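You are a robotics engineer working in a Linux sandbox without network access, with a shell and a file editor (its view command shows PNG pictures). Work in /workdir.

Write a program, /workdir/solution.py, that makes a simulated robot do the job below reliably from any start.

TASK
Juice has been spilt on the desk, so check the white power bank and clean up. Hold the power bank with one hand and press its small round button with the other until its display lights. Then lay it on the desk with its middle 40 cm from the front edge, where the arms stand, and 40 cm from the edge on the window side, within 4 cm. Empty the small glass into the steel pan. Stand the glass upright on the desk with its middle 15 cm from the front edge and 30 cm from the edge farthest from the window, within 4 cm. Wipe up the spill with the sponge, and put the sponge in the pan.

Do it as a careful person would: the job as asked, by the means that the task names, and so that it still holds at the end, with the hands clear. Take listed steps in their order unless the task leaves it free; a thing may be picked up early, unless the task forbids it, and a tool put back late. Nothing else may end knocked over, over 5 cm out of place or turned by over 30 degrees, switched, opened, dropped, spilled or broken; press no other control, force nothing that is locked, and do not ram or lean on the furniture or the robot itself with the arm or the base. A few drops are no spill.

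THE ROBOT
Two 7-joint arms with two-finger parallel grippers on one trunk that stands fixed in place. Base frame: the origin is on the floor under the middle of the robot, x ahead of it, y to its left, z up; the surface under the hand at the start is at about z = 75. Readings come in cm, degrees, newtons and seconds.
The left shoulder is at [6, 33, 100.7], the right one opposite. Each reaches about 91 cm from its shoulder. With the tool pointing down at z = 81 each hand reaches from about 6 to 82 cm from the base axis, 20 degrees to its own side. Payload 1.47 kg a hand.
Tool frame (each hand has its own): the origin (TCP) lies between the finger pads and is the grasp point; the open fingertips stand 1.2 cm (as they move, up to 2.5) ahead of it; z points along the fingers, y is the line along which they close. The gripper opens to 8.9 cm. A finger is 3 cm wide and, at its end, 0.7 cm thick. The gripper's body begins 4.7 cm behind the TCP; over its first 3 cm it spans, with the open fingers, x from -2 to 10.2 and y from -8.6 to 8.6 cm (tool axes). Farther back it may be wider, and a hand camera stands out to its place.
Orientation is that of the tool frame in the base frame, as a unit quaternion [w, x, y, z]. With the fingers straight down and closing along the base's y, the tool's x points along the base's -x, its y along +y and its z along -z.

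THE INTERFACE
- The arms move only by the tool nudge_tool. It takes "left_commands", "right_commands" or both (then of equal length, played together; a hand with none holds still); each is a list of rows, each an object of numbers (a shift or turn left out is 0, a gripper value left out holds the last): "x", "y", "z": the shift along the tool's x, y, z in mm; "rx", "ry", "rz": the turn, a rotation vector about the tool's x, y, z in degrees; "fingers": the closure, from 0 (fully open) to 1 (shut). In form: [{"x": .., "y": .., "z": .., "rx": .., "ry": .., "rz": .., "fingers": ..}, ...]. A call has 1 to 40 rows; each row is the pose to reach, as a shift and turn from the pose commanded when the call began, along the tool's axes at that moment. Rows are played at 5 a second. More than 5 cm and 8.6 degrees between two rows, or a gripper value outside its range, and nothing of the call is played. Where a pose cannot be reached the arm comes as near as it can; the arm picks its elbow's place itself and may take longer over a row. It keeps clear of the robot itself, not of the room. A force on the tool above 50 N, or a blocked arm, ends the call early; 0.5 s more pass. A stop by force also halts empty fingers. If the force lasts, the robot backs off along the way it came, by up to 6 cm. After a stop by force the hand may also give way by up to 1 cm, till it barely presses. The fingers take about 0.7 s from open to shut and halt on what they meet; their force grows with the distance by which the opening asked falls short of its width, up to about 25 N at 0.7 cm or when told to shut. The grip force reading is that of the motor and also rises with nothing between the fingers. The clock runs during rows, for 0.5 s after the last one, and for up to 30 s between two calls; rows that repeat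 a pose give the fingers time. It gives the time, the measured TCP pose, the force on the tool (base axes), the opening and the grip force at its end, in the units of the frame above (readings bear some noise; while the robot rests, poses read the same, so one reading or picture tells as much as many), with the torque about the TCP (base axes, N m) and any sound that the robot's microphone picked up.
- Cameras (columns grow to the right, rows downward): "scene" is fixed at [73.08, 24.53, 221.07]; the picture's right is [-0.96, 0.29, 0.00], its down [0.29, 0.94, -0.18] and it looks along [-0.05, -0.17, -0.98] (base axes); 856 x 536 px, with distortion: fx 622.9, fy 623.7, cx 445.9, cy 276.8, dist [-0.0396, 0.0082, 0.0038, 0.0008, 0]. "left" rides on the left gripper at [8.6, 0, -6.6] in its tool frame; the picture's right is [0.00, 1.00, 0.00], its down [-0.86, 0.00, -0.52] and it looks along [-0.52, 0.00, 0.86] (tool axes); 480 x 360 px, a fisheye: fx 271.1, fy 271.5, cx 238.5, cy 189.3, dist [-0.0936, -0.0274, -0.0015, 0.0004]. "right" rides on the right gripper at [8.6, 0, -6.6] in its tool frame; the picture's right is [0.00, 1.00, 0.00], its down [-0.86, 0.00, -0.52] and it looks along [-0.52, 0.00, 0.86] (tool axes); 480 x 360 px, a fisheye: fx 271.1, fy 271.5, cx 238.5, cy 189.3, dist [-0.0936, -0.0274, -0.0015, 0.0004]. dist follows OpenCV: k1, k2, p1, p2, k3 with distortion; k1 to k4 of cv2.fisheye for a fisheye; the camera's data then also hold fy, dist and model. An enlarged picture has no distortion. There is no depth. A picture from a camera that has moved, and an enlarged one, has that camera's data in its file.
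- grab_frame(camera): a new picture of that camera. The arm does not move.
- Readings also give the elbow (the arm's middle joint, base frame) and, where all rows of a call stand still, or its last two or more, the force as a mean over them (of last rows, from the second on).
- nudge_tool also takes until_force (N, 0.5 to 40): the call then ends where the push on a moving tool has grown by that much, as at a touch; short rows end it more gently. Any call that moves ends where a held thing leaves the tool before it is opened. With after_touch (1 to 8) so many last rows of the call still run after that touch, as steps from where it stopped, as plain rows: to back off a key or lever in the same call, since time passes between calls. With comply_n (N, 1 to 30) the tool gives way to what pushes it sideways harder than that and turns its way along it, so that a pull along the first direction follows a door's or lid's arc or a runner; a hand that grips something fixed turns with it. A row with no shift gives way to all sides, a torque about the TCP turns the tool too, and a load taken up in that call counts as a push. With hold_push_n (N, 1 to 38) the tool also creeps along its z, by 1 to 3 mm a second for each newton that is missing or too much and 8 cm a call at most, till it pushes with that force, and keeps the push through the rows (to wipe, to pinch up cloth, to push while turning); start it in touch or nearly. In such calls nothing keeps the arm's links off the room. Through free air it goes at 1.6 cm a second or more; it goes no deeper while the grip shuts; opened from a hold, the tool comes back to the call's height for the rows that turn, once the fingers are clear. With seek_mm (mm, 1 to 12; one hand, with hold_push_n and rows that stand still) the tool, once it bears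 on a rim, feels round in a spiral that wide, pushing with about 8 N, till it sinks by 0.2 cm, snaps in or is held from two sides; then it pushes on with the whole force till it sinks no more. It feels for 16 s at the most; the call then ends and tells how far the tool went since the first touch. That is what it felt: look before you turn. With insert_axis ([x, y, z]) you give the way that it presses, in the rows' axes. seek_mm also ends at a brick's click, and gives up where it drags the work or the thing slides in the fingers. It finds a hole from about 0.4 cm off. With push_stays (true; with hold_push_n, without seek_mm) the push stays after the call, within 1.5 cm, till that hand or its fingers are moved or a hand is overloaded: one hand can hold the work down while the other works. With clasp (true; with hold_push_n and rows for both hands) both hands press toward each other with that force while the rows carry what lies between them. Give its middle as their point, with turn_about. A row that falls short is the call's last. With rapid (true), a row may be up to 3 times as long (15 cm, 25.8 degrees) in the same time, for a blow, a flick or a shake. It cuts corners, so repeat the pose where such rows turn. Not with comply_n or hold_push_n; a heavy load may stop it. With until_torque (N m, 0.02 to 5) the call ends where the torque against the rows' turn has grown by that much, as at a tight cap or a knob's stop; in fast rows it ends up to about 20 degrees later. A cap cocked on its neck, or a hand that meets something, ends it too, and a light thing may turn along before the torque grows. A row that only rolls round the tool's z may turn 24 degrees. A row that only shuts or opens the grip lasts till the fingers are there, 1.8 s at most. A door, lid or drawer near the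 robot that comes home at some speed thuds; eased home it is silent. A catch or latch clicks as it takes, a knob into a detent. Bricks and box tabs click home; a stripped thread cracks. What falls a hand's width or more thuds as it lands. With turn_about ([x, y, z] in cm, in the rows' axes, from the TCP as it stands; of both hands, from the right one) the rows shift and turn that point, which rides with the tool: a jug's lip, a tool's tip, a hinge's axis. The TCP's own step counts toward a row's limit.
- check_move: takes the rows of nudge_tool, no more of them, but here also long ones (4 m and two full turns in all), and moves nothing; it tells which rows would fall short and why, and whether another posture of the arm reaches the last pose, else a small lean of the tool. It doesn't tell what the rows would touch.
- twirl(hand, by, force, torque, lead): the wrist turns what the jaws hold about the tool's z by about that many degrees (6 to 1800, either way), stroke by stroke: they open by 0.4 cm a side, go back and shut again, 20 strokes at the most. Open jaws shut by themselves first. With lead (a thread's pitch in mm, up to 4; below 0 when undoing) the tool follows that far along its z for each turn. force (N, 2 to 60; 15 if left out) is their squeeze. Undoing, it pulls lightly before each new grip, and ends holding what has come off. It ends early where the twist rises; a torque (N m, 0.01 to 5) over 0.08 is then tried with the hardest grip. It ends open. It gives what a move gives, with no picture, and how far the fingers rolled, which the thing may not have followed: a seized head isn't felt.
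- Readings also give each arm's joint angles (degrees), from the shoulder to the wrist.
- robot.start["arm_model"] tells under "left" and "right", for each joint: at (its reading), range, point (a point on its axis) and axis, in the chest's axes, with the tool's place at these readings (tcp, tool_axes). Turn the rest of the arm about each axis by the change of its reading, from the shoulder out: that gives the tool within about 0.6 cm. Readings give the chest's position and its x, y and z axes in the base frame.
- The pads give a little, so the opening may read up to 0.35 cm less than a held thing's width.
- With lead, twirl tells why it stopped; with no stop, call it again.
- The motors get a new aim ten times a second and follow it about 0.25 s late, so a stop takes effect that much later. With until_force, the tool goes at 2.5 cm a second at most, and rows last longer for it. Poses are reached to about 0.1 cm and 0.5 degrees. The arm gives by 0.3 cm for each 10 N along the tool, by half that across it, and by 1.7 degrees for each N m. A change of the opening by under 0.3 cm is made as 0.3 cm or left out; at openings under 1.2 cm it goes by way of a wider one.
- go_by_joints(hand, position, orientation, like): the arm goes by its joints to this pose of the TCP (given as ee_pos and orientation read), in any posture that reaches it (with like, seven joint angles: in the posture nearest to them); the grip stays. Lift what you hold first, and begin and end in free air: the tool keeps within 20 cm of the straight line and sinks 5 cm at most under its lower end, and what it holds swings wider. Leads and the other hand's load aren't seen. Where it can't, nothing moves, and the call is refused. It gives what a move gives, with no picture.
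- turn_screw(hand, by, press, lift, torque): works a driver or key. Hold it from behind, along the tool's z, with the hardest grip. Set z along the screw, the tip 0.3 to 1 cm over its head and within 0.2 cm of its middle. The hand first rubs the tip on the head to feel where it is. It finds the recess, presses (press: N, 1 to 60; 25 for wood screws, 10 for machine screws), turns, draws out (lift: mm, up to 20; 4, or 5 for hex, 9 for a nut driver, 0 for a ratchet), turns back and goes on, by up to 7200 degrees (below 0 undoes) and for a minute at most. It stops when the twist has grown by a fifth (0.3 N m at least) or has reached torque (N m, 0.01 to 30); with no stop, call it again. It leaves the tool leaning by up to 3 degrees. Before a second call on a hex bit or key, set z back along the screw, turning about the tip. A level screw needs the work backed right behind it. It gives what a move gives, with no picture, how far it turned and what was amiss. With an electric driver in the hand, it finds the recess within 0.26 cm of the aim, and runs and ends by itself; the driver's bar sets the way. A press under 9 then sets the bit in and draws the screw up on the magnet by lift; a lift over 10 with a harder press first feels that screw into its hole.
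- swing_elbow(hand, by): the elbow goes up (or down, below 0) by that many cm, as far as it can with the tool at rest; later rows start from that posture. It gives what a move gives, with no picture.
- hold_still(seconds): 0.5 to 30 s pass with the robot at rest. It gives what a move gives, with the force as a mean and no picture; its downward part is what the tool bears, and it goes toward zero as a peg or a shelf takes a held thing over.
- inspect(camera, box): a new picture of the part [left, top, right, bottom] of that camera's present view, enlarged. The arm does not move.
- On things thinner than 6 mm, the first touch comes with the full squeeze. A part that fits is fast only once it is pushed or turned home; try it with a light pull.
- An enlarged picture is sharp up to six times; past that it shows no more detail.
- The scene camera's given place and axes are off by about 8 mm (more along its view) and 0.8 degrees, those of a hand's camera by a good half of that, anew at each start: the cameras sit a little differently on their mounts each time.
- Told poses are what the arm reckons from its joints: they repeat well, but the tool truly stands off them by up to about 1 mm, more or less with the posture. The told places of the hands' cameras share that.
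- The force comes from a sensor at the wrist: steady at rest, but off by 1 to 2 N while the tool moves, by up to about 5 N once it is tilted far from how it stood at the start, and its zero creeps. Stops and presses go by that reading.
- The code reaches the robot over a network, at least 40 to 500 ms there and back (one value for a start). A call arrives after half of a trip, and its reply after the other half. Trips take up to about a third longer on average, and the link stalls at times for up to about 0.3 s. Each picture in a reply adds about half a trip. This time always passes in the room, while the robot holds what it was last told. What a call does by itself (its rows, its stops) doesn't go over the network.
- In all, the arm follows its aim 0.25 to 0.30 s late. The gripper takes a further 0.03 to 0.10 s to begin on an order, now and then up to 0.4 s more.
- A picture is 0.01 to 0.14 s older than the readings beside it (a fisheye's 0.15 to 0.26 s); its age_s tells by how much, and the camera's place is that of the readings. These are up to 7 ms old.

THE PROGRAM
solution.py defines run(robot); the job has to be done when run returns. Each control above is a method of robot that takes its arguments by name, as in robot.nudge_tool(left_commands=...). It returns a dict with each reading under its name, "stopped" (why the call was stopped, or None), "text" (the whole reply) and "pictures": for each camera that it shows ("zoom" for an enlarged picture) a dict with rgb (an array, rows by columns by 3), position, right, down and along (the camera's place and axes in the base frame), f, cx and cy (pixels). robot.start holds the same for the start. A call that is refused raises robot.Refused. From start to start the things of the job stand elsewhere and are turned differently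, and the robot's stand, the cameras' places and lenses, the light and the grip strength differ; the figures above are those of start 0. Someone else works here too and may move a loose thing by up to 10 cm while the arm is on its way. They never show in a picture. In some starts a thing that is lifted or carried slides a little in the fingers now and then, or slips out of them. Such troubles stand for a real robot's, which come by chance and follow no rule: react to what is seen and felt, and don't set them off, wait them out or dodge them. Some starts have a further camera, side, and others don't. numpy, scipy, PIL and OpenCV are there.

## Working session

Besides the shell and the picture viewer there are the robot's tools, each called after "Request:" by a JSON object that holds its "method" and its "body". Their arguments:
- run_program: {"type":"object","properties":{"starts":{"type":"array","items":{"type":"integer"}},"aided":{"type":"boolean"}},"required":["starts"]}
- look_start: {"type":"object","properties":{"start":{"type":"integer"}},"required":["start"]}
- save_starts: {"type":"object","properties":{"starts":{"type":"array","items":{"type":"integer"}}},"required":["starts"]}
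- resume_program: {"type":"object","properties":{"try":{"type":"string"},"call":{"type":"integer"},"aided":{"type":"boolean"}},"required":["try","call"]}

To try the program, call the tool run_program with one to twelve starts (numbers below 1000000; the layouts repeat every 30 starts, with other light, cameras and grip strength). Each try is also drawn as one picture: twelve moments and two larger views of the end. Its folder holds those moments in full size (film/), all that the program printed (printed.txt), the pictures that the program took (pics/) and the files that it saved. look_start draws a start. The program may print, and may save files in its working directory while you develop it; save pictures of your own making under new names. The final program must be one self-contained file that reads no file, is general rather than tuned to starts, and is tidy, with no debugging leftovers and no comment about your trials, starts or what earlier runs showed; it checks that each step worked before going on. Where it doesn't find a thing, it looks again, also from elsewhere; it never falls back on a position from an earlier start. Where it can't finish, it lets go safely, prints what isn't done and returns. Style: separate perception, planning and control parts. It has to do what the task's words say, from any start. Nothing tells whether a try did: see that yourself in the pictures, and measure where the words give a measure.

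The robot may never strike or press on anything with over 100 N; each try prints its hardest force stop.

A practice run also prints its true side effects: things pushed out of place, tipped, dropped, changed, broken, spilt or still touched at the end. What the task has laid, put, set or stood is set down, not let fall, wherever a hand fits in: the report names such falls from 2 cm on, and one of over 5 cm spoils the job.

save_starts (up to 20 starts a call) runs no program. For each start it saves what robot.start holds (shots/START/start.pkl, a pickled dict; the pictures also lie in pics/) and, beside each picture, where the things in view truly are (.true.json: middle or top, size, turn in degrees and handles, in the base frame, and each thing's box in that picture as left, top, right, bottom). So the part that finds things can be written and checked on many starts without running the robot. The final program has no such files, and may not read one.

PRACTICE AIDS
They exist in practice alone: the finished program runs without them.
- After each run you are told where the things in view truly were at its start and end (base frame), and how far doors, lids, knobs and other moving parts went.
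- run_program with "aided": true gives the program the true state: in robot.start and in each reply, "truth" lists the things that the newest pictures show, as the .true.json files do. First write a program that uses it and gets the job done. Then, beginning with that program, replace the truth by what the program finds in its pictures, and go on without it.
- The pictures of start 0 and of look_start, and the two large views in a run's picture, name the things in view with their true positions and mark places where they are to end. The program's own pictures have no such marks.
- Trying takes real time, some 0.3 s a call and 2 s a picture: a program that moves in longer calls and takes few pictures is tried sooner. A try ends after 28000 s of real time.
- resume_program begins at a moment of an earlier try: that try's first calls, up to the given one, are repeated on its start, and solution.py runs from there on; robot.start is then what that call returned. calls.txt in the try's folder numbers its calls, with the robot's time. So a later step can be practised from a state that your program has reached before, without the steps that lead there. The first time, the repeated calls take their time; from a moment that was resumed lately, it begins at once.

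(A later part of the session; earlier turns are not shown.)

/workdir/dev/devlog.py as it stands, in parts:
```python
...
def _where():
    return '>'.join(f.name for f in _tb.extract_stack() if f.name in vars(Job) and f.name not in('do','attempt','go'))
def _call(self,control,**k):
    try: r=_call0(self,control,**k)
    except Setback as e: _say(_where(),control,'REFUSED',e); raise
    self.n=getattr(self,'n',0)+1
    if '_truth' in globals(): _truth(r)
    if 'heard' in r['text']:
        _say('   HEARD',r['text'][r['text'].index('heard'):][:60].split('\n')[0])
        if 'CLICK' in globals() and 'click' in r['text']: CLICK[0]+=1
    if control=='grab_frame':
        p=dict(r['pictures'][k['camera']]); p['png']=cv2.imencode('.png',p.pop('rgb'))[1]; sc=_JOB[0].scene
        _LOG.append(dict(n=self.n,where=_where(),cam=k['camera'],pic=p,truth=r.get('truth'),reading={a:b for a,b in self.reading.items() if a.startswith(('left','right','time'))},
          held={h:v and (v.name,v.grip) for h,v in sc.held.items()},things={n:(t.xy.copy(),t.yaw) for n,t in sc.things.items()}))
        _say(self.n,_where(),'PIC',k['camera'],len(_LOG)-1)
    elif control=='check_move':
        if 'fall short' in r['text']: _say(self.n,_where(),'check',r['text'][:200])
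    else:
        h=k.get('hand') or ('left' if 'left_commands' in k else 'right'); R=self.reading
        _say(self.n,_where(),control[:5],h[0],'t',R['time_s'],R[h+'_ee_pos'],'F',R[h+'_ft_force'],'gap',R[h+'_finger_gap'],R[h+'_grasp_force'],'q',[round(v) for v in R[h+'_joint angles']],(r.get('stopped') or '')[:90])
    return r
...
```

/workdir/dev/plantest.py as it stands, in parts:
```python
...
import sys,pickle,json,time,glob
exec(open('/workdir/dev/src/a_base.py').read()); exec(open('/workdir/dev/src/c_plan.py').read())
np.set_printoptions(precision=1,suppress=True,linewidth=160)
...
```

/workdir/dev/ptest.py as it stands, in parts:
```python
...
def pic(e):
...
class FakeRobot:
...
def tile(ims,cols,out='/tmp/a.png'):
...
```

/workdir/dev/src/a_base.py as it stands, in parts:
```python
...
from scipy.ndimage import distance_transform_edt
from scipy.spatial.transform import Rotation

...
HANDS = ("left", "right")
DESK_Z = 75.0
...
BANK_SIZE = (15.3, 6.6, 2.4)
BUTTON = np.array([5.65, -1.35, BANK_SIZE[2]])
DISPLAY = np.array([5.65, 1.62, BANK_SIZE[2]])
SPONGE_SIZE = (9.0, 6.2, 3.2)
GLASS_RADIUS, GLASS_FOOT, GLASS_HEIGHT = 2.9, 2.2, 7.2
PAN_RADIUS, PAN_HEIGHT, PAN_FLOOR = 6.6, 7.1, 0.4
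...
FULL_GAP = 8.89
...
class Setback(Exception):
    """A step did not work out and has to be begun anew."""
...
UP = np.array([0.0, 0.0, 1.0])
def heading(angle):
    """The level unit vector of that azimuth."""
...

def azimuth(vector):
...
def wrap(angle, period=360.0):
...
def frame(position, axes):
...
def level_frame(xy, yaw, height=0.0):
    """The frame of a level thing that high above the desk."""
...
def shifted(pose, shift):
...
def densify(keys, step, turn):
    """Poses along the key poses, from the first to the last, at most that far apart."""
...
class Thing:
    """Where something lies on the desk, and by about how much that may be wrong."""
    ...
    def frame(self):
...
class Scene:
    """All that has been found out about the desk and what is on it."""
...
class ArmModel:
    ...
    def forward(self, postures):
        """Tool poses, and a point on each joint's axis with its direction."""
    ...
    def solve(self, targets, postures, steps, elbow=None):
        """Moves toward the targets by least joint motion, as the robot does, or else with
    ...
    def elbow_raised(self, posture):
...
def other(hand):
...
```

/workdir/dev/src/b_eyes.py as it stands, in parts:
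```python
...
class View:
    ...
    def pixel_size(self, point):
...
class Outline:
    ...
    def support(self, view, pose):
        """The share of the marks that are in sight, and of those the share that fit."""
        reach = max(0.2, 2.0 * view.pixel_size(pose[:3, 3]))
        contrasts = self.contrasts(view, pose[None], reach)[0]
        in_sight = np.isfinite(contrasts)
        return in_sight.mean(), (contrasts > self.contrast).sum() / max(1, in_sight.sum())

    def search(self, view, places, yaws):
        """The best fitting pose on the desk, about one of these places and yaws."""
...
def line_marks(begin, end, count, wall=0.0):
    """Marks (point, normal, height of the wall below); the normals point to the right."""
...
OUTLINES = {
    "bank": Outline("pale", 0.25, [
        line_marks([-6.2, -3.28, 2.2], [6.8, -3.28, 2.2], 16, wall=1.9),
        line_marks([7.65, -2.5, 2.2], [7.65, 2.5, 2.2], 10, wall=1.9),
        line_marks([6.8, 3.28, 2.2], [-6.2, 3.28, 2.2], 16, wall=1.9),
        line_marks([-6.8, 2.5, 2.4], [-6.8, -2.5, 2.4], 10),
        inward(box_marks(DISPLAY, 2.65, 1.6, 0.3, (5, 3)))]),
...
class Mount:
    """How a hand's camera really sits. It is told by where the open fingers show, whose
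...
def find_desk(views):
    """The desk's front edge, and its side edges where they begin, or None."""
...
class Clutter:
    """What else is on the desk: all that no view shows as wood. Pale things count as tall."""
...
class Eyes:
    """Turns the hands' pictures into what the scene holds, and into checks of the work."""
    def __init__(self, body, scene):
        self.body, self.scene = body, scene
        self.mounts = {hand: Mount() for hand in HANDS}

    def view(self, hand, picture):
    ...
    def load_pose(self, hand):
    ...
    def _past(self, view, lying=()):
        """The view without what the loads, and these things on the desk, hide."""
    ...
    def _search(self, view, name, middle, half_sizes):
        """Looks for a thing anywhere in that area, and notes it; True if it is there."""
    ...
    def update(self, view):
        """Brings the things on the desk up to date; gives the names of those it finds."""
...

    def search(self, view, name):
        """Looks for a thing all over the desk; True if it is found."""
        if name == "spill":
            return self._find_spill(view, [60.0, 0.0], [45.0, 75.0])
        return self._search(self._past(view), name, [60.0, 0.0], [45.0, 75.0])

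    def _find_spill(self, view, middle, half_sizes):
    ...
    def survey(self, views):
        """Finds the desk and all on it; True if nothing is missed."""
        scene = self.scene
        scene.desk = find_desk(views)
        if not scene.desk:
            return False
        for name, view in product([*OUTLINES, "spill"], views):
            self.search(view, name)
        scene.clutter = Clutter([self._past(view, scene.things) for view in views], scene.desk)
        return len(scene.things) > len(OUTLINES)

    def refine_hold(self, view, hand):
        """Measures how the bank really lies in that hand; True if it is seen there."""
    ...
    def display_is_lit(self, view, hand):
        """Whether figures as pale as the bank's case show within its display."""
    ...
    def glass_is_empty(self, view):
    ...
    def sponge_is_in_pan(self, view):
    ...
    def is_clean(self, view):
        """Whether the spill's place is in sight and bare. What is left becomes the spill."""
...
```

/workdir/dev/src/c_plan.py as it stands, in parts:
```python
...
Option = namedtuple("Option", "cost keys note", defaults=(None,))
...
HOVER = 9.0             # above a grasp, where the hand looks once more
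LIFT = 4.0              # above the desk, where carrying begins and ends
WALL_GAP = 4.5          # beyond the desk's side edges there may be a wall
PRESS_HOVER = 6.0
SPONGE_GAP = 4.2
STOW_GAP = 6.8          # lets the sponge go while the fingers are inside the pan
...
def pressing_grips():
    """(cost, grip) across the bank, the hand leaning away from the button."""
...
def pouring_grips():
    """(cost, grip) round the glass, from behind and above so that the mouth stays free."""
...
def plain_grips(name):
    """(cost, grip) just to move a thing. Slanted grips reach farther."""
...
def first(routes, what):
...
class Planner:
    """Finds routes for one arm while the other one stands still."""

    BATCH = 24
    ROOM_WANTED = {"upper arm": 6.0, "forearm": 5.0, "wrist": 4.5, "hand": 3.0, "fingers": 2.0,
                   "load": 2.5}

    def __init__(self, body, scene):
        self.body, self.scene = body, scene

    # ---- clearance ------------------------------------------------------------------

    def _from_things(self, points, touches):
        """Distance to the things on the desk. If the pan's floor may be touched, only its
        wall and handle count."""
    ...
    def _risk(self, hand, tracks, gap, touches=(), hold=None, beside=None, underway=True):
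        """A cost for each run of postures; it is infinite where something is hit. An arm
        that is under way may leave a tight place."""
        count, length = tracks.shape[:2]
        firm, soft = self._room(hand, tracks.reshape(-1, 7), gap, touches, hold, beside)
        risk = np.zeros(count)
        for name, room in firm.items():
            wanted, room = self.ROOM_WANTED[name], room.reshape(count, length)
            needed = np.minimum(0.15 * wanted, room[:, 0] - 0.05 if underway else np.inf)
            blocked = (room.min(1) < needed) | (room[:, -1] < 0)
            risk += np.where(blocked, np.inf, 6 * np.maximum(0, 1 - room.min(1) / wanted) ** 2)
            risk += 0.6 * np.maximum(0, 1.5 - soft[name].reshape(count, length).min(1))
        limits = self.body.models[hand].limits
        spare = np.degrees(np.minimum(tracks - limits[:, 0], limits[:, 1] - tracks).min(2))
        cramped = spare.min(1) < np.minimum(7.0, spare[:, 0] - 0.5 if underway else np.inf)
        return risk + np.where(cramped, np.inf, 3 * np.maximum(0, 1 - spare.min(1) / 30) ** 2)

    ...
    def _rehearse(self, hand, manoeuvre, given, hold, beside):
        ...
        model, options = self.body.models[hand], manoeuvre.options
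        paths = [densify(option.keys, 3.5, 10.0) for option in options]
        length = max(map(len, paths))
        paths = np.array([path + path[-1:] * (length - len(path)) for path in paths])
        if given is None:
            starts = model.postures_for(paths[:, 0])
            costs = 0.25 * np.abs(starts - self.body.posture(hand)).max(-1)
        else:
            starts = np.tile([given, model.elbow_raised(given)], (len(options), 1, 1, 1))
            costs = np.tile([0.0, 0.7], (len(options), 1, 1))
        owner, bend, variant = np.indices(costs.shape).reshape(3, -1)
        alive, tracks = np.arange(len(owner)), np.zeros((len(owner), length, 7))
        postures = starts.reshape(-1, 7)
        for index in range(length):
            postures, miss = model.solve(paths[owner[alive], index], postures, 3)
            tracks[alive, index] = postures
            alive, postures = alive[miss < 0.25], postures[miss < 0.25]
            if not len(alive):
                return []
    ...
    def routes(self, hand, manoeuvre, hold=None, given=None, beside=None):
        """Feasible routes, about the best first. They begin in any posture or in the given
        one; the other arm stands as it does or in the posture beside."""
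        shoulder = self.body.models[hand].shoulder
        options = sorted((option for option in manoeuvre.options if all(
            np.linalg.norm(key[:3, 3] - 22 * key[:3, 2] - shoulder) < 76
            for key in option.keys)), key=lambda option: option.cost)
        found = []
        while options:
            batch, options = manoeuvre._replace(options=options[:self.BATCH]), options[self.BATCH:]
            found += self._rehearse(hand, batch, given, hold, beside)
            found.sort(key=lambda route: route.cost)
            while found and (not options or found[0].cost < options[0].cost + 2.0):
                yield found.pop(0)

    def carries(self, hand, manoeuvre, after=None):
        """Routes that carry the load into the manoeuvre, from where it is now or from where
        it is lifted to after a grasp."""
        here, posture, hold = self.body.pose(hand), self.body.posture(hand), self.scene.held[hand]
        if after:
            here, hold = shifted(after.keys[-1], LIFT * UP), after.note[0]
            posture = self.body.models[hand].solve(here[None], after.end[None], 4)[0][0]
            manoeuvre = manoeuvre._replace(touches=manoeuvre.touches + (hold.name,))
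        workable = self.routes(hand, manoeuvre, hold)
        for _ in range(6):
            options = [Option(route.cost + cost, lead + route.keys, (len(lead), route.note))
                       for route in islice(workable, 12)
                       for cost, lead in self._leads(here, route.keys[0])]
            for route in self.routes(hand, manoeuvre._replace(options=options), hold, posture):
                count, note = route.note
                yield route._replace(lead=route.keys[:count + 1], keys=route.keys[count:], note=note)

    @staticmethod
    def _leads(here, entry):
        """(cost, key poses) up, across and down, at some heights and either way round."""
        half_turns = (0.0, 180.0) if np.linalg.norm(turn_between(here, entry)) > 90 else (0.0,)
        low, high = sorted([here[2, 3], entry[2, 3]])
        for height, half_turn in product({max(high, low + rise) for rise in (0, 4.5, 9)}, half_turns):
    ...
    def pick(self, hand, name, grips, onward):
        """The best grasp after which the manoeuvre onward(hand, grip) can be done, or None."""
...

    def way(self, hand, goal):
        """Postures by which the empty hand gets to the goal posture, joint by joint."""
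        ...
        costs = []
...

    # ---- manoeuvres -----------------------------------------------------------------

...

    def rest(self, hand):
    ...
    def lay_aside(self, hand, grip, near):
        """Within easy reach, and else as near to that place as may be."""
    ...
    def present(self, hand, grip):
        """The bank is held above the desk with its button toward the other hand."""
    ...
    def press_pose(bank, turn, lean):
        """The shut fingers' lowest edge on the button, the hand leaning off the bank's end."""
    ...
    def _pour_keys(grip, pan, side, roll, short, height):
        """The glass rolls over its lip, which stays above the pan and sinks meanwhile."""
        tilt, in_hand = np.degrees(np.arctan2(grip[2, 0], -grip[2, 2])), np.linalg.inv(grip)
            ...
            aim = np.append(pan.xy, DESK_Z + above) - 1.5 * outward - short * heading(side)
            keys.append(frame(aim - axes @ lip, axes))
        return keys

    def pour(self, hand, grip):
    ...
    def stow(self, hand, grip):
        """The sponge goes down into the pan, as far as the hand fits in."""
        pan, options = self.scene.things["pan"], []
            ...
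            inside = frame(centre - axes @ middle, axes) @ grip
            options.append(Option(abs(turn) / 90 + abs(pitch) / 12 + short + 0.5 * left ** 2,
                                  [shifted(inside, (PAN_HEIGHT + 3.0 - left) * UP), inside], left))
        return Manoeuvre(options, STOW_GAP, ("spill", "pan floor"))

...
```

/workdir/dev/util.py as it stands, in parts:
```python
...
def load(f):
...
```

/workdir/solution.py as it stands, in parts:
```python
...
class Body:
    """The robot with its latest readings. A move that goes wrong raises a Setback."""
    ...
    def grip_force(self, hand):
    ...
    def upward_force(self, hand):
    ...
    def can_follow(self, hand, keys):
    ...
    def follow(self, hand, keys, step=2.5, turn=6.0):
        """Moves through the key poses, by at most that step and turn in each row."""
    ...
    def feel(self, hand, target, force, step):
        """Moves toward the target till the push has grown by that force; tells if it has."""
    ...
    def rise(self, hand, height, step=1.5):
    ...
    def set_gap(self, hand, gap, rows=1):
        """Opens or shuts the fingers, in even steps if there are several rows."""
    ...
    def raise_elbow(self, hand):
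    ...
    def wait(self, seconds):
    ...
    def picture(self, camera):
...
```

```bash
cd /workdir/dev; python3 - <<'E'
def sub(s,a,b):
    assert s.count(a)==1,(s.count(a),a); return s.replace(a,b)
s=open('src/a_base.py').read()
s=sub(s,"DISPLAY = np.array([5.65, 1.62,","DISPLAY = np.array([5.77, 1.7,")
open('src/a_base.py','w').write(s)
s=open('src/b_eyes.py').read()
s=sub(s,"line_marks([7.65, -2.5, 2.2], [7.65, 2.5, 2.2], 10","line_marks([7.75, -2.5, 2.2], [7.75, 2.5, 2.2], 10")
s=sub(s,"line_marks([-6.8, 2.5, 2.4], [-6.8, -2.5, 2.4], 10)","line_marks([-6.72, 2.5, 2.4], [-6.72, -2.5, 2.4], 10)")
s=sub(s,"reach = max(0.2, 2.0 * view.pixel_size(pose[:3, 3]))","reach = max(0.33, 2.2 * view.pixel_size(pose[:3, 3]))")
open('src/b_eyes.py','w').write(s)

s=open('src/c_plan.py').read()
s=sub(s,'''    ROOM_WANTED = {"upper arm": 6.0, "forearm": 5.0, "wrist": 4.5, "hand": 3.0, "fingers": 2.0,
                   "load": 2.5}
''','''    # The room that each part needs, and that it would like to have.
    ROOM = {"upper arm": (2.0, 6.0), "forearm": (1.5, 5.0), "wrist": (1.0, 4.5),
            "hand": (0.45, 3.0), "fingers": (0.3, 2.0), "load": (0.4, 2.5)}
''')
s=sub(s,'''            wanted, room = self.ROOM_WANTED[name], room.reshape(count, length)
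            needed = np.minimum(0.15 * wanted, room[:, 0] - 0.05 if underway else np.inf)
''','''            (needed, wanted), room = self.ROOM[name], room.reshape(count, length)
            needed = np.minimum(needed, room[:, 0] - 0.05 if underway else np.inf)
''')
s=sub(s,'''            starts = np.tile([given, model.elbow_raised(given)], (len(options), 1, 1, 1))
            costs = np.tile([0.0, 0.7], (len(options), 1, 1))
''','''            starts = np.tile(given, (len(options), 1, 1, 1))
            costs = np.tile(0.7 * np.arange(len(given)), (len(options), 1, 1))
''')
s=sub(s,'''        """Feasible routes, about the best first. They begin in any posture or in the given
        one; the other arm stands as it does or in the posture beside."""''','''        """Feasible routes, about the best first. They begin in any posture, or in one of the
        given ones; the other arm stands as it does, or in the posture beside."""''')
s=sub(s,'''    def carries(self, hand, manoeuvre, after=None):''','''    def carries(self, hand, manoeuvre, after=None, may_swing=True):''')
s=sub(s,'''        workable = self.routes(hand, manoeuvre, hold)
''','''        given = [posture] + [self.body.models[hand].elbow_raised(posture)] * may_swing
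        workable = self.routes(hand, manoeuvre, hold)
''')
s=sub(s,"manoeuvre._replace(options=options), hold, posture):","manoeuvre._replace(options=options), hold, given):")
s=sub(s,'''    @staticmethod
    def _leads(''','''    def is_feasible(self, hand, manoeuvre, keys):
        """Whether the load can go on through these poses from how the arm really stands."""
        onward = manoeuvre._replace(options=[Option(0.0, [self.body.pose(hand)] + keys)])
        return any(self.routes(hand, onward, self.scene.held[hand], [self.body.posture(hand)]))

    @staticmethod
    def _leads(''')
i=s.index("    def way(self"); j=s.index("    # ---- manoeuvres")
s=s[:i]+'''    def _leg_costs(self, hand, begins, ends):
        """The costs of going joint by joint from each of some postures to its end."""
        tracks = np.linspace(*np.broadcast_arrays(begins, ends), 18, axis=1)
        heights = self.body.models[hand].forward(tracks.reshape(-1, 7))[0][:, 2, 3].reshape(-1, 18)
        sag = np.minimum(heights[:, [0, -1]].min(1), DESK_Z + 16) - heights.min(1)
        return (self._risk(hand, tracks, self.body.gap(hand)) + 0.5 * np.maximum(sag, 0)
                + 0.4 + 0.1 * np.abs(tracks[:, -1] - tracks[:, 0]).max(1))

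    def way(self, hand, goal):
        """Postures by which the empty hand gets to the goal posture, the cheapest chain
        over a few plain stops or else over many scattered ones."""
        model, ends = self.body.models[hand], np.array([self.body.posture(hand), goal])
        tools = model.forward(ends)[0]
        tools[:, 2, 3] = np.maximum(tools[:, 2, 3], DESK_Z + 27)
        folded = np.radians([0.0, -35.0, 0.0, 120.0, 0.0, 90.0, 0.0])
        stops = np.vstack([ends, model.solve(tools, ends, 12)[0], folded])
        scatter = np.random.default_rng(0)
        for count in (0, 14, 20):
            mixes = scatter.dirichlet([0.5] * 5, (count, 7))
            extra = (mixes * stops[:5].T).sum(2) + scatter.normal(0.0, 0.2, (count, 7))
            extra = extra.clip(model.limits[:, 0] + 0.3, model.limits[:, 1] - 0.3)
            stops = np.vstack([stops, extra])
            legs = np.array([self._leg_costs(hand, stop, stops) for stop in stops])
            before = dijkstra(legs, indices=0, return_predecessors=True)[1]
            if before[1] >= 0:
                chain = [1]
                while before[chain[0]]:
                    chain.insert(0, before[chain[0]])
                return stops[chain]
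        raise Setback(f"the {hand} arm has no free way")

'''+s[j:]
s=sub(s,'''        """The glass rolls over its lip, which stays above the pan and sinks meanwhile."""''','''        """The glass comes from where the pan shows beyond it, and rolls over its lip, which
        stays above the pan and sinks meanwhile."""''')
s=sub(s,'''            keys.append(frame(aim - axes @ lip, axes))
        return keys
''','''            keys.append(frame(aim - axes @ lip, axes))
        return [shifted(keys[0], -STAND_OFF * heading(side))] + keys
''')
s=sub(s,'''        """The sponge goes down into the pan, as far as the hand fits in."""''','''        """The sponge comes from where the pan shows beyond it, and goes down into the pan
        as far as the hand fits in."""''')
s=sub(s,'''            options.append(Option(abs(turn) / 90 + abs(pitch) / 12 + short + 0.5 * left ** 2,
                                  [shifted(inside, (PAN_HEIGHT + 3.0 - left) * UP), inside], left))
''','''            above = shifted(inside, (PAN_HEIGHT + 3.0 - left) * UP)
            keys = [shifted(above, 3.0 * UP - STAND_OFF * heading(side)), above, inside]
            options.append(Option(abs(turn) / 90 + abs(pitch) / 12 + short + 0.5 * left ** 2, keys, left))
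''')
s=sub(s,'''PRESS_HOVER = 6.0
''','''STAND_OFF = 8.0         # short of the pan, where the load does not hide it
PRESS_HOVER = 6.0
''')
open('src/c_plan.py','w').write(s)
s=open('src/a_base.py').read()
s=sub(s,"from scipy.spatial.transform","from scipy.sparse.csgraph import dijkstra\nfrom scipy.spatial.transform")
open('src/a_base.py','w').write(s)
E
cat > src/e_job.py <<'E'
# ======================================================================================
# The job
# ======================================================================================

class Job:
    """The steps of the task, each with its checks, and the skills that they share."""

    TRIES = 8

    def __init__(self, robot):
        self.body, self.scene = Body(robot), Scene()
        self.planner, self.eyes = Planner(self.body, self.scene), Eyes(self.body, self.scene)
        self.lit = self.poured = self.wiped = False

    # ---- getting about --------------------------------------------------------------

    def travel(self, hand, route):
        """Takes the empty hand to the start of a route."""
        *vias, goal = self.planner.way(hand, route.start)
        for posture in vias:
            self.go(hand, posture)
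        self.go(hand, goal, route.keys[0])

    def go(self, hand, posture, target=None):
        """A long joint move is made in parts, which keeps it to the rehearsed line."""
        start = self.body.posture(hand)
        parts = int(np.ceil(np.abs(posture - start).max() / np.radians(100)))
        for between in np.linspace(start, posture, parts + 1)[1:-1]:
            self.body.go(hand, between)
        self.body.go(hand, posture, target)

    def park(self, hand):
        route = first(self.planner.routes(hand, self.planner.rest(hand)), f"rest the {hand} arm")
        if np.abs(route.start - self.body.posture(hand)).max() > 0.1:
            self.travel(hand, route)

    def carry(self, hand, manoeuvre, what, suits=bool):
        """Takes the load to the start of a manoeuvre, and gives the route for the rest."""
        def agreed(route):
            return route.swing or self.body.can_follow(hand, route.lead[1:] + route.keys[1:])

        may_swing = True
        for _ in range(self.TRIES):
            routes = filter(suits, self.planner.carries(hand, manoeuvre, may_swing=may_swing))
            route = first(filter(agreed, islice(routes, 8)), what)
            if route.swing:
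                self.body.raise_elbow(hand)
            elif self.lead_in(hand, manoeuvre, route):
                return route
            may_swing = not route.swing
        raise Setback(f"kept losing the way to {what}")

    def lead_in(self, hand, manoeuvre, route):
        """Follows a route's lead in stages. False once the arm has strayed from the plan."""
        poses = densify(route.lead, 2.45, 5.9)[1:]
        while poses:
            stage, poses = poses[:10], poses[10:]
            self.body.follow(hand, stage)
            self.check_hold(hand)
            if not self.planner.is_feasible(hand, manoeuvre, poses + route.keys[1:]):
                return False
        return True

    def hands_for(self, *places):
        """Both hands, first the one that has these places in easier reach."""
        return sorted(HANDS, key=lambda hand: max(
            np.linalg.norm(place - self.body.models[hand].shoulder[:2]) for place in places))

    # ---- looking --------------------------------------------------------------------

    def view(self, hand):
        return self.eyes.view(hand, self.body.picture(hand))

    def look_at(self, hand, xy, distance):
        routes = self.planner.routes(hand, self.planner.view(hand, xy, distance))
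        self.travel(hand, first(routes, "look at the desk"))
        return self.view(hand)

    def survey(self):
        """Looks over the desk with both hands, and from more places if something is missed."""
        views = [self.view(hand) for hand in HANDS]
        for ahead, aside in ((53.0, 0.8), (68.0, 0.5), (48.0, 0.2), (60.0, 1.0)):
            for hand in HANDS:
                place = np.array([ahead, aside * self.body.models[hand].shoulder[1]])
                views.append(self.look_at(hand, place, 46.0))
                self.park(hand)
            if self.eyes.survey(views):
                return
        if not self.scene.desk:
            raise Setback("the desk's edges were not found")

    def locate(self, hand, name):
        """Finds a thing with this empty hand's camera, where it was or else anywhere, and
        gives the close view of it."""
        self.park(other(hand))
        for distance in (30.0, 44.0) * (name in self.scene.things):
            view = self.look_at(hand, self.scene.things[name].xy, distance)
            if name in self.eyes.update(view):
                return view
        for x, y in product((52.0, 72.0), (0.2, 0.9, -0.5)):
            place = np.array([x, y * self.body.models[hand].shoulder[1]])
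            if self.eyes.search(self.look_at(hand, place, 44.0), name):
                view = self.look_at(hand, self.scene.things[name].xy, 30.0)
                if name in self.eyes.update(view):
                    return view
        raise Setback(f"the {name} was not found")

    def inspect(self, name):
        """A close view of a thing, by the nearer hand or else by the other."""
        thing = self.scene.things.get(name)
        hand = self.hands_for(thing.xy)[0] if thing else HANDS[0]
        try:
            return self.locate(hand, name)
        except Setback as setback:
            print(f"Looking with the other hand: {setback}.")
            return self.locate(other(hand), name)

    # ---- picking up and putting down ------------------------------------------------

    def is_holding(self, hand):
        name, gap = self.scene.held[hand].name, self.body.gap(hand)
        width = {"bank": BANK_SIZE[1], "glass": 2 * GLASS_RADIUS - 0.3, "sponge": SPONGE_GAP}[name]
        return self.body.grip_force(hand) > 2.5 and abs(gap - width) < 1.0

    def check_hold(self, hand):
        if not self.is_holding(hand):
            raise Setback(f"the {self.scene.held[hand].name} is not in the {hand} hand")

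    def take(self, hand, route):
        """Goes down round a thing, looking on the way, and lifts it. False if it has moved."""
        hold, turn = route.note
        planned = self.scene.things[hold.name]
        if self.body.gap(hand) < FULL_GAP - 0.3:
            self.body.set_gap(hand, FULL_GAP)
        self.travel(hand, route)
        for height, lower in ((HOVER, 5.0), (5.0, 0.0)):
            seen = hold.name in self.eyes.update(self.view(hand))
            thing = self.scene.things[hold.name]
            grasp = level_frame(thing.xy, thing.yaw + turn) @ hold.grip
            if seen and thing.distance(planned.xy) < 1.5 and abs(wrap(thing.yaw - planned.yaw)) < 12:
                self.body.follow(hand, [shifted(grasp, height * UP)])
                if not self.body.feel(hand, shifted(grasp, lower * UP), 6.0, 0.5):
                    continue
            self.body.follow(hand, route.keys[:1])
            return False
        self.body.set_gap(hand, SPONGE_GAP if hold.name == "sponge" else 0.0, rows=6)
        self.scene.held[hand] = hold
        self.check_hold(hand)
        self.body.rise(hand, LIFT, step=0.8)
        self.check_hold(hand)
        return True

    def fetch(self, name, hands, grips, onward):
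        """One of the hands picks a thing up by one of the grips(hand), for the manoeuvre
        onward(hand, grip). If it lies too awkwardly, it is first laid within easy reach."""
        def aside(hand, grip):
            return self.planner.lay_aside(hand, grip, self.scene.things[name].xy)

        for hand in hands:
            may_shift = True
            for _ in range(self.TRIES):
                self.locate(hand, name)
                wanted = grips(hand)
                direct = self.planner.pick(hand, name, wanted, onward)
                route = direct or (wanted and may_shift
                                   and self.planner.pick(hand, name, plain_grips(name), aside))
                if not route:
                    break
                if self.take(hand, route):
                    if direct:
                        return hand
                    self.lay_ready(hand, wanted)
                    may_shift = False
        raise Setback(f"the {name} could not be picked up")

    def lay_ready(self, hand, grips):
        """Lays the load down where it is easily taken by one of these grips."""
        name, grip = self.scene.held[hand]
        least = min(cost for cost, _ in grips)

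        def handy(route):
            grasps = self.planner.routes(hand, self.planner.grasp(name, route.note, grips))
            return any(grasp.cost < least + 2.0 for grasp in islice(grasps, 1))

        self.lay(hand, self.planner.lay_aside(hand, grip, self.body.pose(hand)[:2, 3]), handy)

    def lay(self, hand, manoeuvre, suits=bool):
        """Sets the load down by touch, lets go and rises."""
        name = self.scene.held[hand].name
        down = self.carry(hand, manoeuvre, f"put the {name} down", suits).keys[-1]
        self.body.feel(hand, shifted(down, -0.8 * UP), 3.0, 0.15)
        if self.body.pose(hand)[2, 3] > down[2, 3] + 2.2:
            raise Setback(f"something is in the way under the {name}")
        self.let_go(hand)

    def let_go(self, hand, gap=FULL_GAP):
        name, left = self.scene.held[hand].name, self.eyes.load_pose(hand)
        self.body.set_gap(hand, gap, rows=8)
        self.scene.held[hand] = None
        self.scene.things[name] = Thing(left[:2, 3], azimuth(left[:3, 0]))
        self.body.rise(hand, HOVER, step=1.0)

    def lay_at_goal(self, hand):
        self.lay(hand, self.planner.lay_at_goal(*self.scene.held[hand]))

    def settle(self, name):
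        """Sees that a thing is at its goal, or else brings it there; gives the view of it."""
        goal = self.scene.desk.goal(name)
        for _ in range(3):
            view = self.inspect(name)
            if self.scene.things[name].distance(goal) < 2.7:
                return view
            self.lay_at_goal(self.fetch(
                name, self.hands_for(goal, self.scene.things[name].xy), lambda _: plain_grips(name),
                lambda _, grip: self.planner.lay_at_goal(name, grip)))
        raise Setback(f"the {name} is not where it should be")

    # ---- the power bank -------------------------------------------------------------

    def check_bank(self):
        if not self.lit:
            hand = self.fetch("bank", self.hands_for(self.scene.desk.goal("bank")),
                              lambda _: pressing_grips(), self.planner.present)
            self.light_display(hand)
            self.lay_at_goal(hand)
        self.settle("bank")

    def light_display(self, holder):
        presser, grip = other(holder), self.scene.held[holder].grip

        def pressable(route):
            press = self.planner.press(route.keys[-1] @ np.linalg.inv(grip))
            return any(self.planner.routes(presser, press, beside=route.end))

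        self.carry(holder, self.planner.present(holder, grip), "hold the bank up", pressable)
        self.body.set_gap(presser, 0.0)
        press = self.planner.press(self.eyes.load_pose(holder))
        route = first(self.planner.routes(presser, press), "reach the button")
        self.travel(presser, route)
        for aside, seconds in (((0.0, 0.0), 1.0), ((0.0, 0.0), 3.5), ((-0.5, 0.0), 2.0),
                               ((0.5, 0.0), 2.0), ((0.0, 0.6), 2.0), ((0.0, -0.6), 2.0)):
            self.check_hold(holder)
            self.press_button(holder, route.note, aside, seconds)
            if self.lit:
                break
        self.park(presser)
        self.body.set_gap(presser, FULL_GAP)
        if not self.lit:
            raise Setback("the display did not light")

    def press_button(self, holder, manner, aside, seconds):
        """One gentle press, that far aside of where the button is seen."""
        presser = other(holder)
        if not self.eyes.refine_hold(self.view(presser), holder):
            raise Setback("the bank was not seen in the hand")
        bank = self.eyes.load_pose(holder)
        pose = self.planner.press_pose(shifted(bank, bank[:3, :2] @ aside), *manner)
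        self.body.follow(presser, [shifted(pose, PRESS_HOVER * UP), shifted(pose, 1.5 * UP)], 1.0)
        self.body.feel(presser, shifted(pose, -1.2 * UP), 2.5, 0.08)
        self.body.wait(seconds)
        self.body.follow(presser, [shifted(pose, 1.5 * UP)], 0.5)
        self.lit = self.eyes.display_is_lit(self.view(presser), holder)
        self.body.follow(presser, [shifted(pose, PRESS_HOVER * UP)])

    # ---- the glass ------------------------------------------------------------------

    def empty_glass(self):
        if not self.poured:
            self.inspect("pan")
            hand = self.fetch("glass", self.hands_for(self.scene.desk.goal("glass")),
                              lambda _: pouring_grips(), self.planner.pour)
            self.pour(hand)
            self.lay_at_goal(hand)
        self.poured = self.eyes.glass_is_empty(self.settle("glass"))
        if not self.poured:
            raise Setback("there is still juice in the glass")

    def bring_to_pan(self, hand, manoeuvre, tolerance):
        """Carries the load to the start of manoeuvre(hand, grip), till the pan is seen there."""
        for _ in range(self.TRIES):
            pan = self.scene.things["pan"]
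            route = self.carry(hand, manoeuvre(hand, self.scene.held[hand].grip), "reach the pan")
            if "pan" not in self.eyes.update(self.view(hand)):
                raise Setback("the pan was not seen beyond the hand")
            if self.scene.things["pan"].distance(pan.xy) < tolerance:
                return route
        raise Setback("the pan did not stay in its place")

    def pour(self, hand):
        _, upright, *tipping = self.bring_to_pan(hand, self.planner.pour, 1.0).keys
        self.body.follow(hand, [upright], step=1.6)
        self.check_hold(hand)
        self.body.follow(hand, tipping, step=1.0, turn=3.3)
        self.body.wait(2.0)
        self.poured = True
        self.body.follow(hand, tipping[-2::-1] + [upright], step=1.5, turn=5.5)
        self.check_hold(hand)

    # ---- the spill ------------------------------------------------------------------

    def clean_up(self):
        if self.eyes.sponge_is_in_pan(self.inspect("pan")) and self.wiped:
            return
        if not self.wiped:
            self.inspect("spill")
        hand = self.fetch("sponge", self.hands_for(self.scene.things["pan"].xy),
                          self.planner.stowing_grips,
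                          self.planner.stow if self.wiped else self.planner.wipe)
        if not self.wiped:
            self.wipe(hand)
        self.stow_sponge(hand)
        if not self.eyes.sponge_is_in_pan(self.inspect("pan")):
            raise Setback("the sponge is not in the pan")

    def wipe(self, hand):
        for _ in range(3):
            manoeuvre = self.planner.wipe(hand, self.scene.held[hand].grip)
            _, begin, *strokes = self.carry(hand, manoeuvre, "wipe the spill").keys
            depth = self.bear_down(hand, begin)
            self.body.follow(hand, [shifted(key, -depth * UP) for key in strokes], step=1.2)
            self.body.rise(hand, LIFT + depth)
            self.check_hold(hand)
            view = self.planner.view(hand, self.scene.things["spill"].xy, 30.0, above_middle=23.0)
            self.carry(hand, view, "look at the wiped place")
            self.wiped = self.eyes.is_clean(self.view(hand))
            if self.wiped:
                del self.scene.things["spill"]
                return
        raise Setback("the spill is still there")

    def bear_down(self, hand, pose):
        """Presses the sponge on the desk; gives how far below that pose the hand then is."""
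        free = self.body.upward_force(hand)
        self.body.feel(hand, shifted(pose, -0.3 * UP), 2.5, 0.2)
        for _ in range(3):
            missing = 6.5 - (self.body.upward_force(hand) - free)
            height = max(self.body.pose(hand)[2, 3] - missing / 9, pose[2, 3] - 0.35)
            if missing > 1.0:
                self.body.follow(hand, [shifted(pose, (height - pose[2, 3]) * UP)], step=0.2)
        if self.body.upward_force(hand) - free < 2.0:
            raise Setback("the sponge does not bear on the desk")
        return pose[2, 3] - self.body.pose(hand)[2, 3]

    def stow_sponge(self, hand):
        route = self.bring_to_pan(hand, self.planner.stow, 0.5)
        _, above, inside = route.keys
        self.body.follow(hand, [above])
        self.body.feel(hand, shifted(inside, (0.8 - route.note) * UP), 2.5, 0.25)
        if self.body.pose(hand)[2, 3] > inside[2, 3] - route.note + 4.6:
            raise Setback("the sponge did not go into the pan")
        self.body.set_gap(hand, STOW_GAP, rows=10)
        self.body.rise(hand, 1.0, step=0.3)
        self.let_go(hand, STOW_GAP + 1.2)

    # ---- all of it ------------------------------------------------------------------

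    def recover(self):
        """Puts down what is still held and brings the hands to rest."""
        for hand in sorted(HANDS, key=lambda hand: bool(self.scene.held[hand])):
            try:
                hold = self.scene.held[hand]
                if hold and self.is_holding(hand):
                    self.body.rise(hand, max(1.0, DESK_Z + LIFT - self.eyes.load_pose(hand)[2, 3]))
                    self.lay(hand, self.planner.lay_aside(hand, hold.grip, self.body.pose(hand)[:2, 3]))
                elif hold:
                    self.let_go(hand)
                elif self.body.pose(hand)[2, 3] < DESK_Z + 12:
                    self.body.rise(hand, 6.0)
                self.park(hand)
            except Setback as setback:
                print(f"While clearing up: {setback}.")
                if self.scene.held[hand]:
                    self.set_down_here(hand)

    def set_down_here(self, hand):
        """The last resort: lowers the load straight down till it bears, and lets go."""
        try:
            height = self.eyes.load_pose(hand)[2, 3] - DESK_Z
            self.body.feel(hand, shifted(self.body.pose(hand), -(height + 0.8) * UP), 3.0, 0.25)
            self.let_go(hand)
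        except Setback as setback:
            print(f"While setting down: {setback}.")

    def attempt(self, step, tries=TRIES):
        """Does a step, anew after each setback; True once it has worked."""
        for _ in range(tries):
            try:
                step()
                return True
            except Setback as setback:
                print(f"Setback: {setback}.")
                self.recover()
        return False

    def do(self):
        """Does the steps in their order, then checks that each of them still holds."""
        steps = {"checking the power bank and laying it down": self.check_bank,
                 "emptying the glass and standing it": self.empty_glass,
                 "wiping up and putting the sponge in the pan": self.clean_up}
        undone = list(steps)
        if self.attempt(self.survey, 3):
            for step in steps.values():
                self.attempt(step)
            undone = [what for what, step in steps.items() if not self.attempt(step, 2)]
        self.recover()
        print(f"Not done: {'; '.join(undone)}." if undone else "The job is done.")


def run(robot):
    Job(robot).do()
E
python3 - <<'E'
s=open('/workdir/dev/devlog.py').read()
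s=s.replace("not in('do','attempt','go')","not in('do','attempt','go','view','lead_in')")
s=s.replace("things={n:(t.xy.copy(),t.yaw) for n,t in sc.things.items()}))","things={n:(t.xy.copy(),t.yaw) for n,t in sc.things.items()},desk=sc.desk and vars(sc.desk)))")
open('/workdir/dev/devlog.py','w').write(s)
E
cat > build.sh <<'E'
#!/bin/bash
# build.sh [dev]  -> /workdir/solution.py
cd /workdir/dev
python3 - "$@" <<'P'
import sys
parts=[open(f'src/{n}.py').read().rstrip('\n')+'\n' for n in ('a_base','b_eyes','c_plan','d_ctrl','e_job')]
if 'dev' in sys.argv: parts.append(open('devlog.py').read())
open('/workdir/solution.py','w').write('\n\n'.join(parts))
P
python3 -m py_compile /workdir/solution.py && wc -l /workdir/solution.py
E
chmod +x build.sh; ./build.sh dev; python3 replay.py '011_start2*' | cut -c1-250
cat > /tmp/t.py <<'E'
exec(open('ptest.py').read())
D=pickle.load(open('/workdir/runs/011_start17/log.pkl','rb')); b=Body(FakeRobot(D['start'])); sc=Scene(); ey=Eyes(b,sc); vs=[ey.view(h,D['start']['pictures'][h]) for h in HANDS]
for e in D['log'][:2]: b.reading=e['reading']; vs.append(ey.view(e['cam'],pic(e)))
ey.survey(vs); e=D['log'][25]; b.reading=dict(e['reading']); b.reading['left_joint angles']=[105,26,-51,151,101,-39,-18]; b.reading['left_finger_gap']=8.88
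sc.things={n:Thing(*v) for n,v in D['log'][26]['things'].items()}; P=Planner(b,sc)
r=next(P.routes('left',P.rest('left'))); t0=time.time(); print(np.degrees(P.way('left',r.start)).round(),time.time()-t0)
b.reading=D['log'][2]['reading']; r=next(P.routes('right',P.rest('right'))); t0=time.time(); print(np.degrees(P.way('right',r.start)).round(),time.time()-t0)
ims=[cv2.resize(cv2.applyColorMap(np.clip(m*8+64*(m>0),0,255).astype(np.uint8),cv2.COLORMAP_TURBO)[::-1,::-1],None,fx=4,fy=4,interpolation=0) for m in sc.clutter.maps]; tile(ims,2)
E
python3 /tmp/t.py
```

```text
1701 /workdir/solution.py
== 2 survey True 3.7s desk err [ 0.25 -0.25 -0.25  0.  ] {'bank': 0.3, 'sponge': 0.4, 'pan': 0.2, 'glass': 0.7, 'spill': 1.5}
    5:NO bank | P7:0.07,0.22,0.2 | P8:-0.01,0.11,0.1 | P9:-0.10,0.15,0.0LIT | P10:-0.09,0.16,-0.0LIT | 19:NO pan | dirty=True | clean=True 6s
== 21 survey True 3.8s desk err [ 0.5   0.    0.25 -0.5 ] {'bank': 0.4, 'sponge': 0.4, 'pan': 0.8, 'glass': 0.4, 'spill': 0.8}
    P7:-0.05,-0.08,0.2 | P8:0.11,-0.09,0.2 | P9:-0.05,-0.17,0.2LIT | P10:-0.04,-0.09,0.2LIT | dirty=True | clean=True | 33:NO pan 6s
== 23 survey True 3.6s desk err [ 0.25  0.25  0.25 -0.5 ] {'bank': 0.1, 'sponge': 0.3, 'pan': 0.4, 'glass': 0.1, 'spill': 0.9}
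    P7:0.01,0.17,0.0 | P8:0.11,0.02,0.2 | P9:-0.03,0.12,0.1LIT | P10:-0.06,0.06,0.1LIT | 19:NO pan | dirty=True | clean=True | 33:NO pan 6s
== 27 survey True 3.5s desk err [ 0.25 -0.   -0.5   0.  ] {'bank': 0.7, 'sponge': 0.3, 'pan': 1.1, 'glass': 0.4, 'spill': 1.5}
    2:pan off 1.1,3 | P13:-0.02,-0.19,-0.1 | P14:0.00,-0.20,-0.0 | P15:-0.11,-0.20,-0.2LIT | P16:0.11,-0.16,-0.1LIT | 25:NO pan | dirty=True | clean=True | 45:NO pan 6s
== 28 survey True 3.8s desk err [ 0.5  -0.75 -1.    0.5 ] {'bank': 0.2, 'sponge': 0.5, 'pan': 0.5, 'glass': 0.2, 'spill': 1.2}
    P7:0.22,0.30,0.0 | P8:0.31,0.27,-0.0 | P9:0.12,0.24,-0.1LIT | P10:0.17,0.25,-0.0LIT | 19:NO pan | dirty=True | clean=True 6s
[[110. -19. -48. 132.  53.   4. -15.]
 [ -0. -41.   0. 133.  -0.  88.  -0.]] 0.19177842140197754
[[  0. -41.   0. 133.   0.  88.   0.]] 0.021796703338623047
```

View /tmp/a.png

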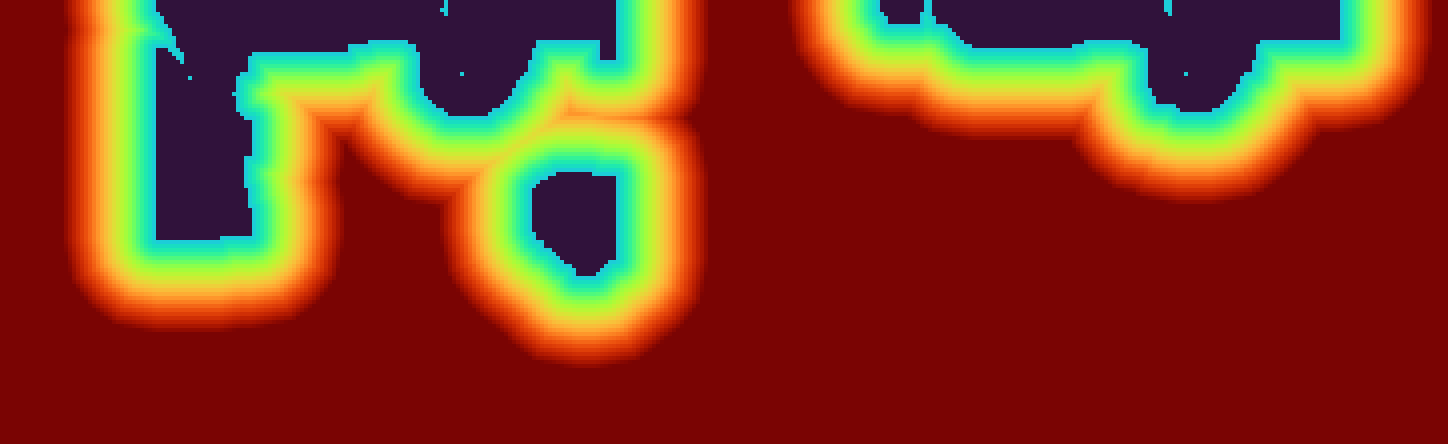

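```bash
cd /workdir/dev; python3 - <<'E'
def sub(s,a,b):
    assert s.count(a)==1,(s.count(a),a); return s.replace(a,b)
s=open('src/b_eyes.py').read()
s=sub(s,'''        self.mounts = {hand: Mount() for hand in HANDS}
''','''        self.mounts, self.overviews = {hand: Mount() for hand in HANDS}, []
''')
s=sub(s,'''    def search(self, view, name):
        """Looks for a thing all over the desk; True if it is found."""
        if name == "spill":
            return self._find_spill(view, [60.0, 0.0], [45.0, 75.0])
        return self._search(self._past(view), name, [60.0, 0.0], [45.0, 75.0])
''','''    def _search_desk(self, view, name):
        if name == "spill":
            return self._find_spill(view, [60.0, 0.0], [45.0, 75.0])
        return self._search(self._past(view), name, [60.0, 0.0], [45.0, 75.0])

    def _map_clutter(self):
        views = [self._past(view, self.scene.things) for view in self.overviews]
        self.scene.clutter = Clutter(views, self.scene.desk)

    def search(self, view, name):
        """Looks for a thing all over the desk; True if it is found."""
        missed, found = name not in self.scene.things, self._search_desk(view, name)
        if missed and found:
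            self._map_clutter()
        return found
''')
s=sub(s,'''        scene = self.scene
        scene.desk = find_desk(views)
        if not scene.desk:
            return False
        for name, view in product([*OUTLINES, "spill"], views):
            self.search(view, name)
        scene.clutter = Clutter([self._past(view, scene.things) for view in views], scene.desk)
        return len(scene.things) > len(OUTLINES)
''','''        self.scene.desk, self.overviews = find_desk(views), views
        if not self.scene.desk:
            return False
        for name, view in product([*OUTLINES, "spill"], views):
            self._search_desk(view, name)
        self._map_clutter()
        return len(self.scene.things) > len(OUTLINES)
''')
open('src/b_eyes.py','w').write(s)
E
./build.sh dev
```

```text
1710 /workdir/solution.py
```

Request:
{"method": "run_program", "body": {"starts": [5,6,7], "aided": true}}

```text
start 5: the program ran to its end; ended at 263 s after 128 calls; force stops 0; side effects: none; picture: runs/012_start5/film.png
truly, at the start (base frame, cm): power bank middle [50.8, -42.5, 76.2], turned -144.0 degrees; power bank button middle [56.2, -40.4, 77.5], slid to -0.0 (shut 0.0, open 0.1); repair desk top [77.2, -5.0, 75.0], turned -90.0 degrees; small glass middle [54.5, 13.9, 78.6], turned 32.0 degrees; milk pan middle [91.3, 6.2, 79.9], turned 14.0 degrees; sponge middle [47.5, 2.7, 76.6]; spare pan top [84.0, 4.7, 75.5], turned 14.0 degrees
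truly, at the end (base frame, cm): power bank middle [74.3, -25.7, 76.2], turned -133.0 degrees; power bank button middle [79.2, -22.6, 77.5], slid to -0.0 (shut 0.0, open 0.1); repair desk top [77.2, -5.0, 75.0], turned -90.0 degrees; small glass middle [49.4, 24.6, 78.6], turned 54.0 degrees; milk pan middle [91.0, 6.3, 79.9], turned 13.0 degrees; sponge middle [83.9, 4.9, 77.1]; spare pan top [83.6, 4.9, 75.5], turned 13.0 degrees
truly, parts that move: power bank button slides from 0 (shut) to 1 (open) mm: -0 at the start, -0 to 0.5 on the way, -0 at the end; lid latch turns from 0 (shut) to 60 (open) degrees: -0 at the start, -0 to -0 on the way, -0 at the end; cook lever slides from 0 (shut) to 12 (open) mm: -0 at the start, -0 to -0 on the way, -0 at the end; rice cooker lid turns from 0 (shut) to 93 (open) degrees: -0 at the start, -0 to -0 on the way, -0 at the end; pen button slides from 0 (shut) to 5 (open) mm: -0 at the start, -0 to -0 on the way, -0 at the end
The job is done.
sim time 262.6 calls 128 pics 27

start 6: the program ran to its end; ended at 295 s after 131 calls; force stops 0; side effects: none; picture: runs/012_start6/film.png
truly, at the start (base frame, cm): power bank middle [60.5, -25.3, 76.2], turned 24.0 degrees; power bank button middle [54.8, -26.3, 77.5], slid to -0.0 (shut 0.0, open 0.1); repair desk top [82.2, -5.0, 75.0], turned -90.0 degrees; small glass middle [69.7, 43.9, 78.6], turned -25.0 degrees; milk pan middle [86.9, 4.3, 79.9], turned 27.0 degrees; sponge middle [51.9, 11.2, 76.6]; spare pan top [80.1, 1.2, 75.5], turned 27.0 degrees
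truly, at the end (base frame, cm): power bank middle [79.4, -25.2, 76.2], turned -135.0 degrees; power bank button middle [84.4, -22.1, 77.5], slid to -0.0 (shut 0.0, open 0.1); repair desk top [82.2, -5.0, 75.0], turned -90.0 degrees; small glass middle [54.7, 24.7, 78.6], turned -9.0 degrees; milk pan middle [86.7, 4.2, 79.9], turned 27.0 degrees; sponge middle [79.9, 1.3, 77.1]; spare pan top [79.9, 1.1, 75.5], turned 27.0 degrees
truly, parts that move: power bank button slides from 0 (shut) to 1 (open) mm: -0 at the start, -0 to 0.4 on the way, -0 at the end; lid latch turns from 0 (shut) to 60 (open) degrees: -0 at the start, -0 to -0 on the way, -0 at the end; cook lever slides from 0 (shut) to 12 (open) mm: -0 at the start, -0 to -0 on the way, -0 at the end; rice cooker lid turns from 0 (shut) to 93 (open) degrees: -0 at the start, -0 to -0 on the way, -0 at the end; pen button slides from 0 (shut) to 5 (open) mm: -0 at the start, -0 to -0 on the way, -0 at the end
The job is done.
sim time 295.2 calls 131 pics 27

start 7: the program ran to its end; ended at 256 s after 134 calls; force stops 0; side effects: none; picture: runs/012_start7/film.png
truly, at the start (base frame, cm): power bank middle [48.5, -40.3, 76.2], turned -12.0 degrees; repair desk top [77.2, 5.0, 75.0], turned -90.0 degrees; small glass middle [39.6, 34.2, 78.6], turned 50.0 degrees; milk pan middle [88.4, 14.7, 79.9], turned 18.0 degrees; sponge middle [63.5, 2.6, 76.6]; spare pan top [81.2, 12.8, 75.5], turned 18.0 degrees
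truly, at the end (base frame, cm): power bank middle [74.3, -15.6, 76.2], turned -135.0 degrees; power bank button middle [79.3, -12.6, 77.5], slid to -0.0 (shut 0.0, open 0.1); repair desk top [77.2, 5.0, 75.0], turned -90.0 degrees; small glass middle [49.8, 34.9, 78.6], turned 5.0 degrees; milk pan middle [88.4, 14.7, 79.9], turned 18.0 degrees; sponge middle [81.3, 12.8, 77.1]; spare pan top [81.2, 12.8, 75.5], turned 18.0 degrees
truly, parts that move: power bank button slides from 0 (shut) to 1 (open) mm: -0 at the start, -0 to 0.6 on the way, -0 at the end; lid latch turns from 0 (shut) to 60 (open) degrees: -0 at the start, -0 to -0 on the way, -0 at the end; cook lever slides from 0 (shut) to 12 (open) mm: -0 at the start, -0 to -0 on the way, -0 at the end; rice cooker lid turns from 0 (shut) to 93 (open) degrees: -0 at the start, -0 to -0 on the way, -0 at the end; pen button slides from 0 (shut) to 5 (open) mm: -0 at the start, -0 to -0 on the way, -0 at the end
The job is done.
sim time 255.8 calls 134 pics 27
```

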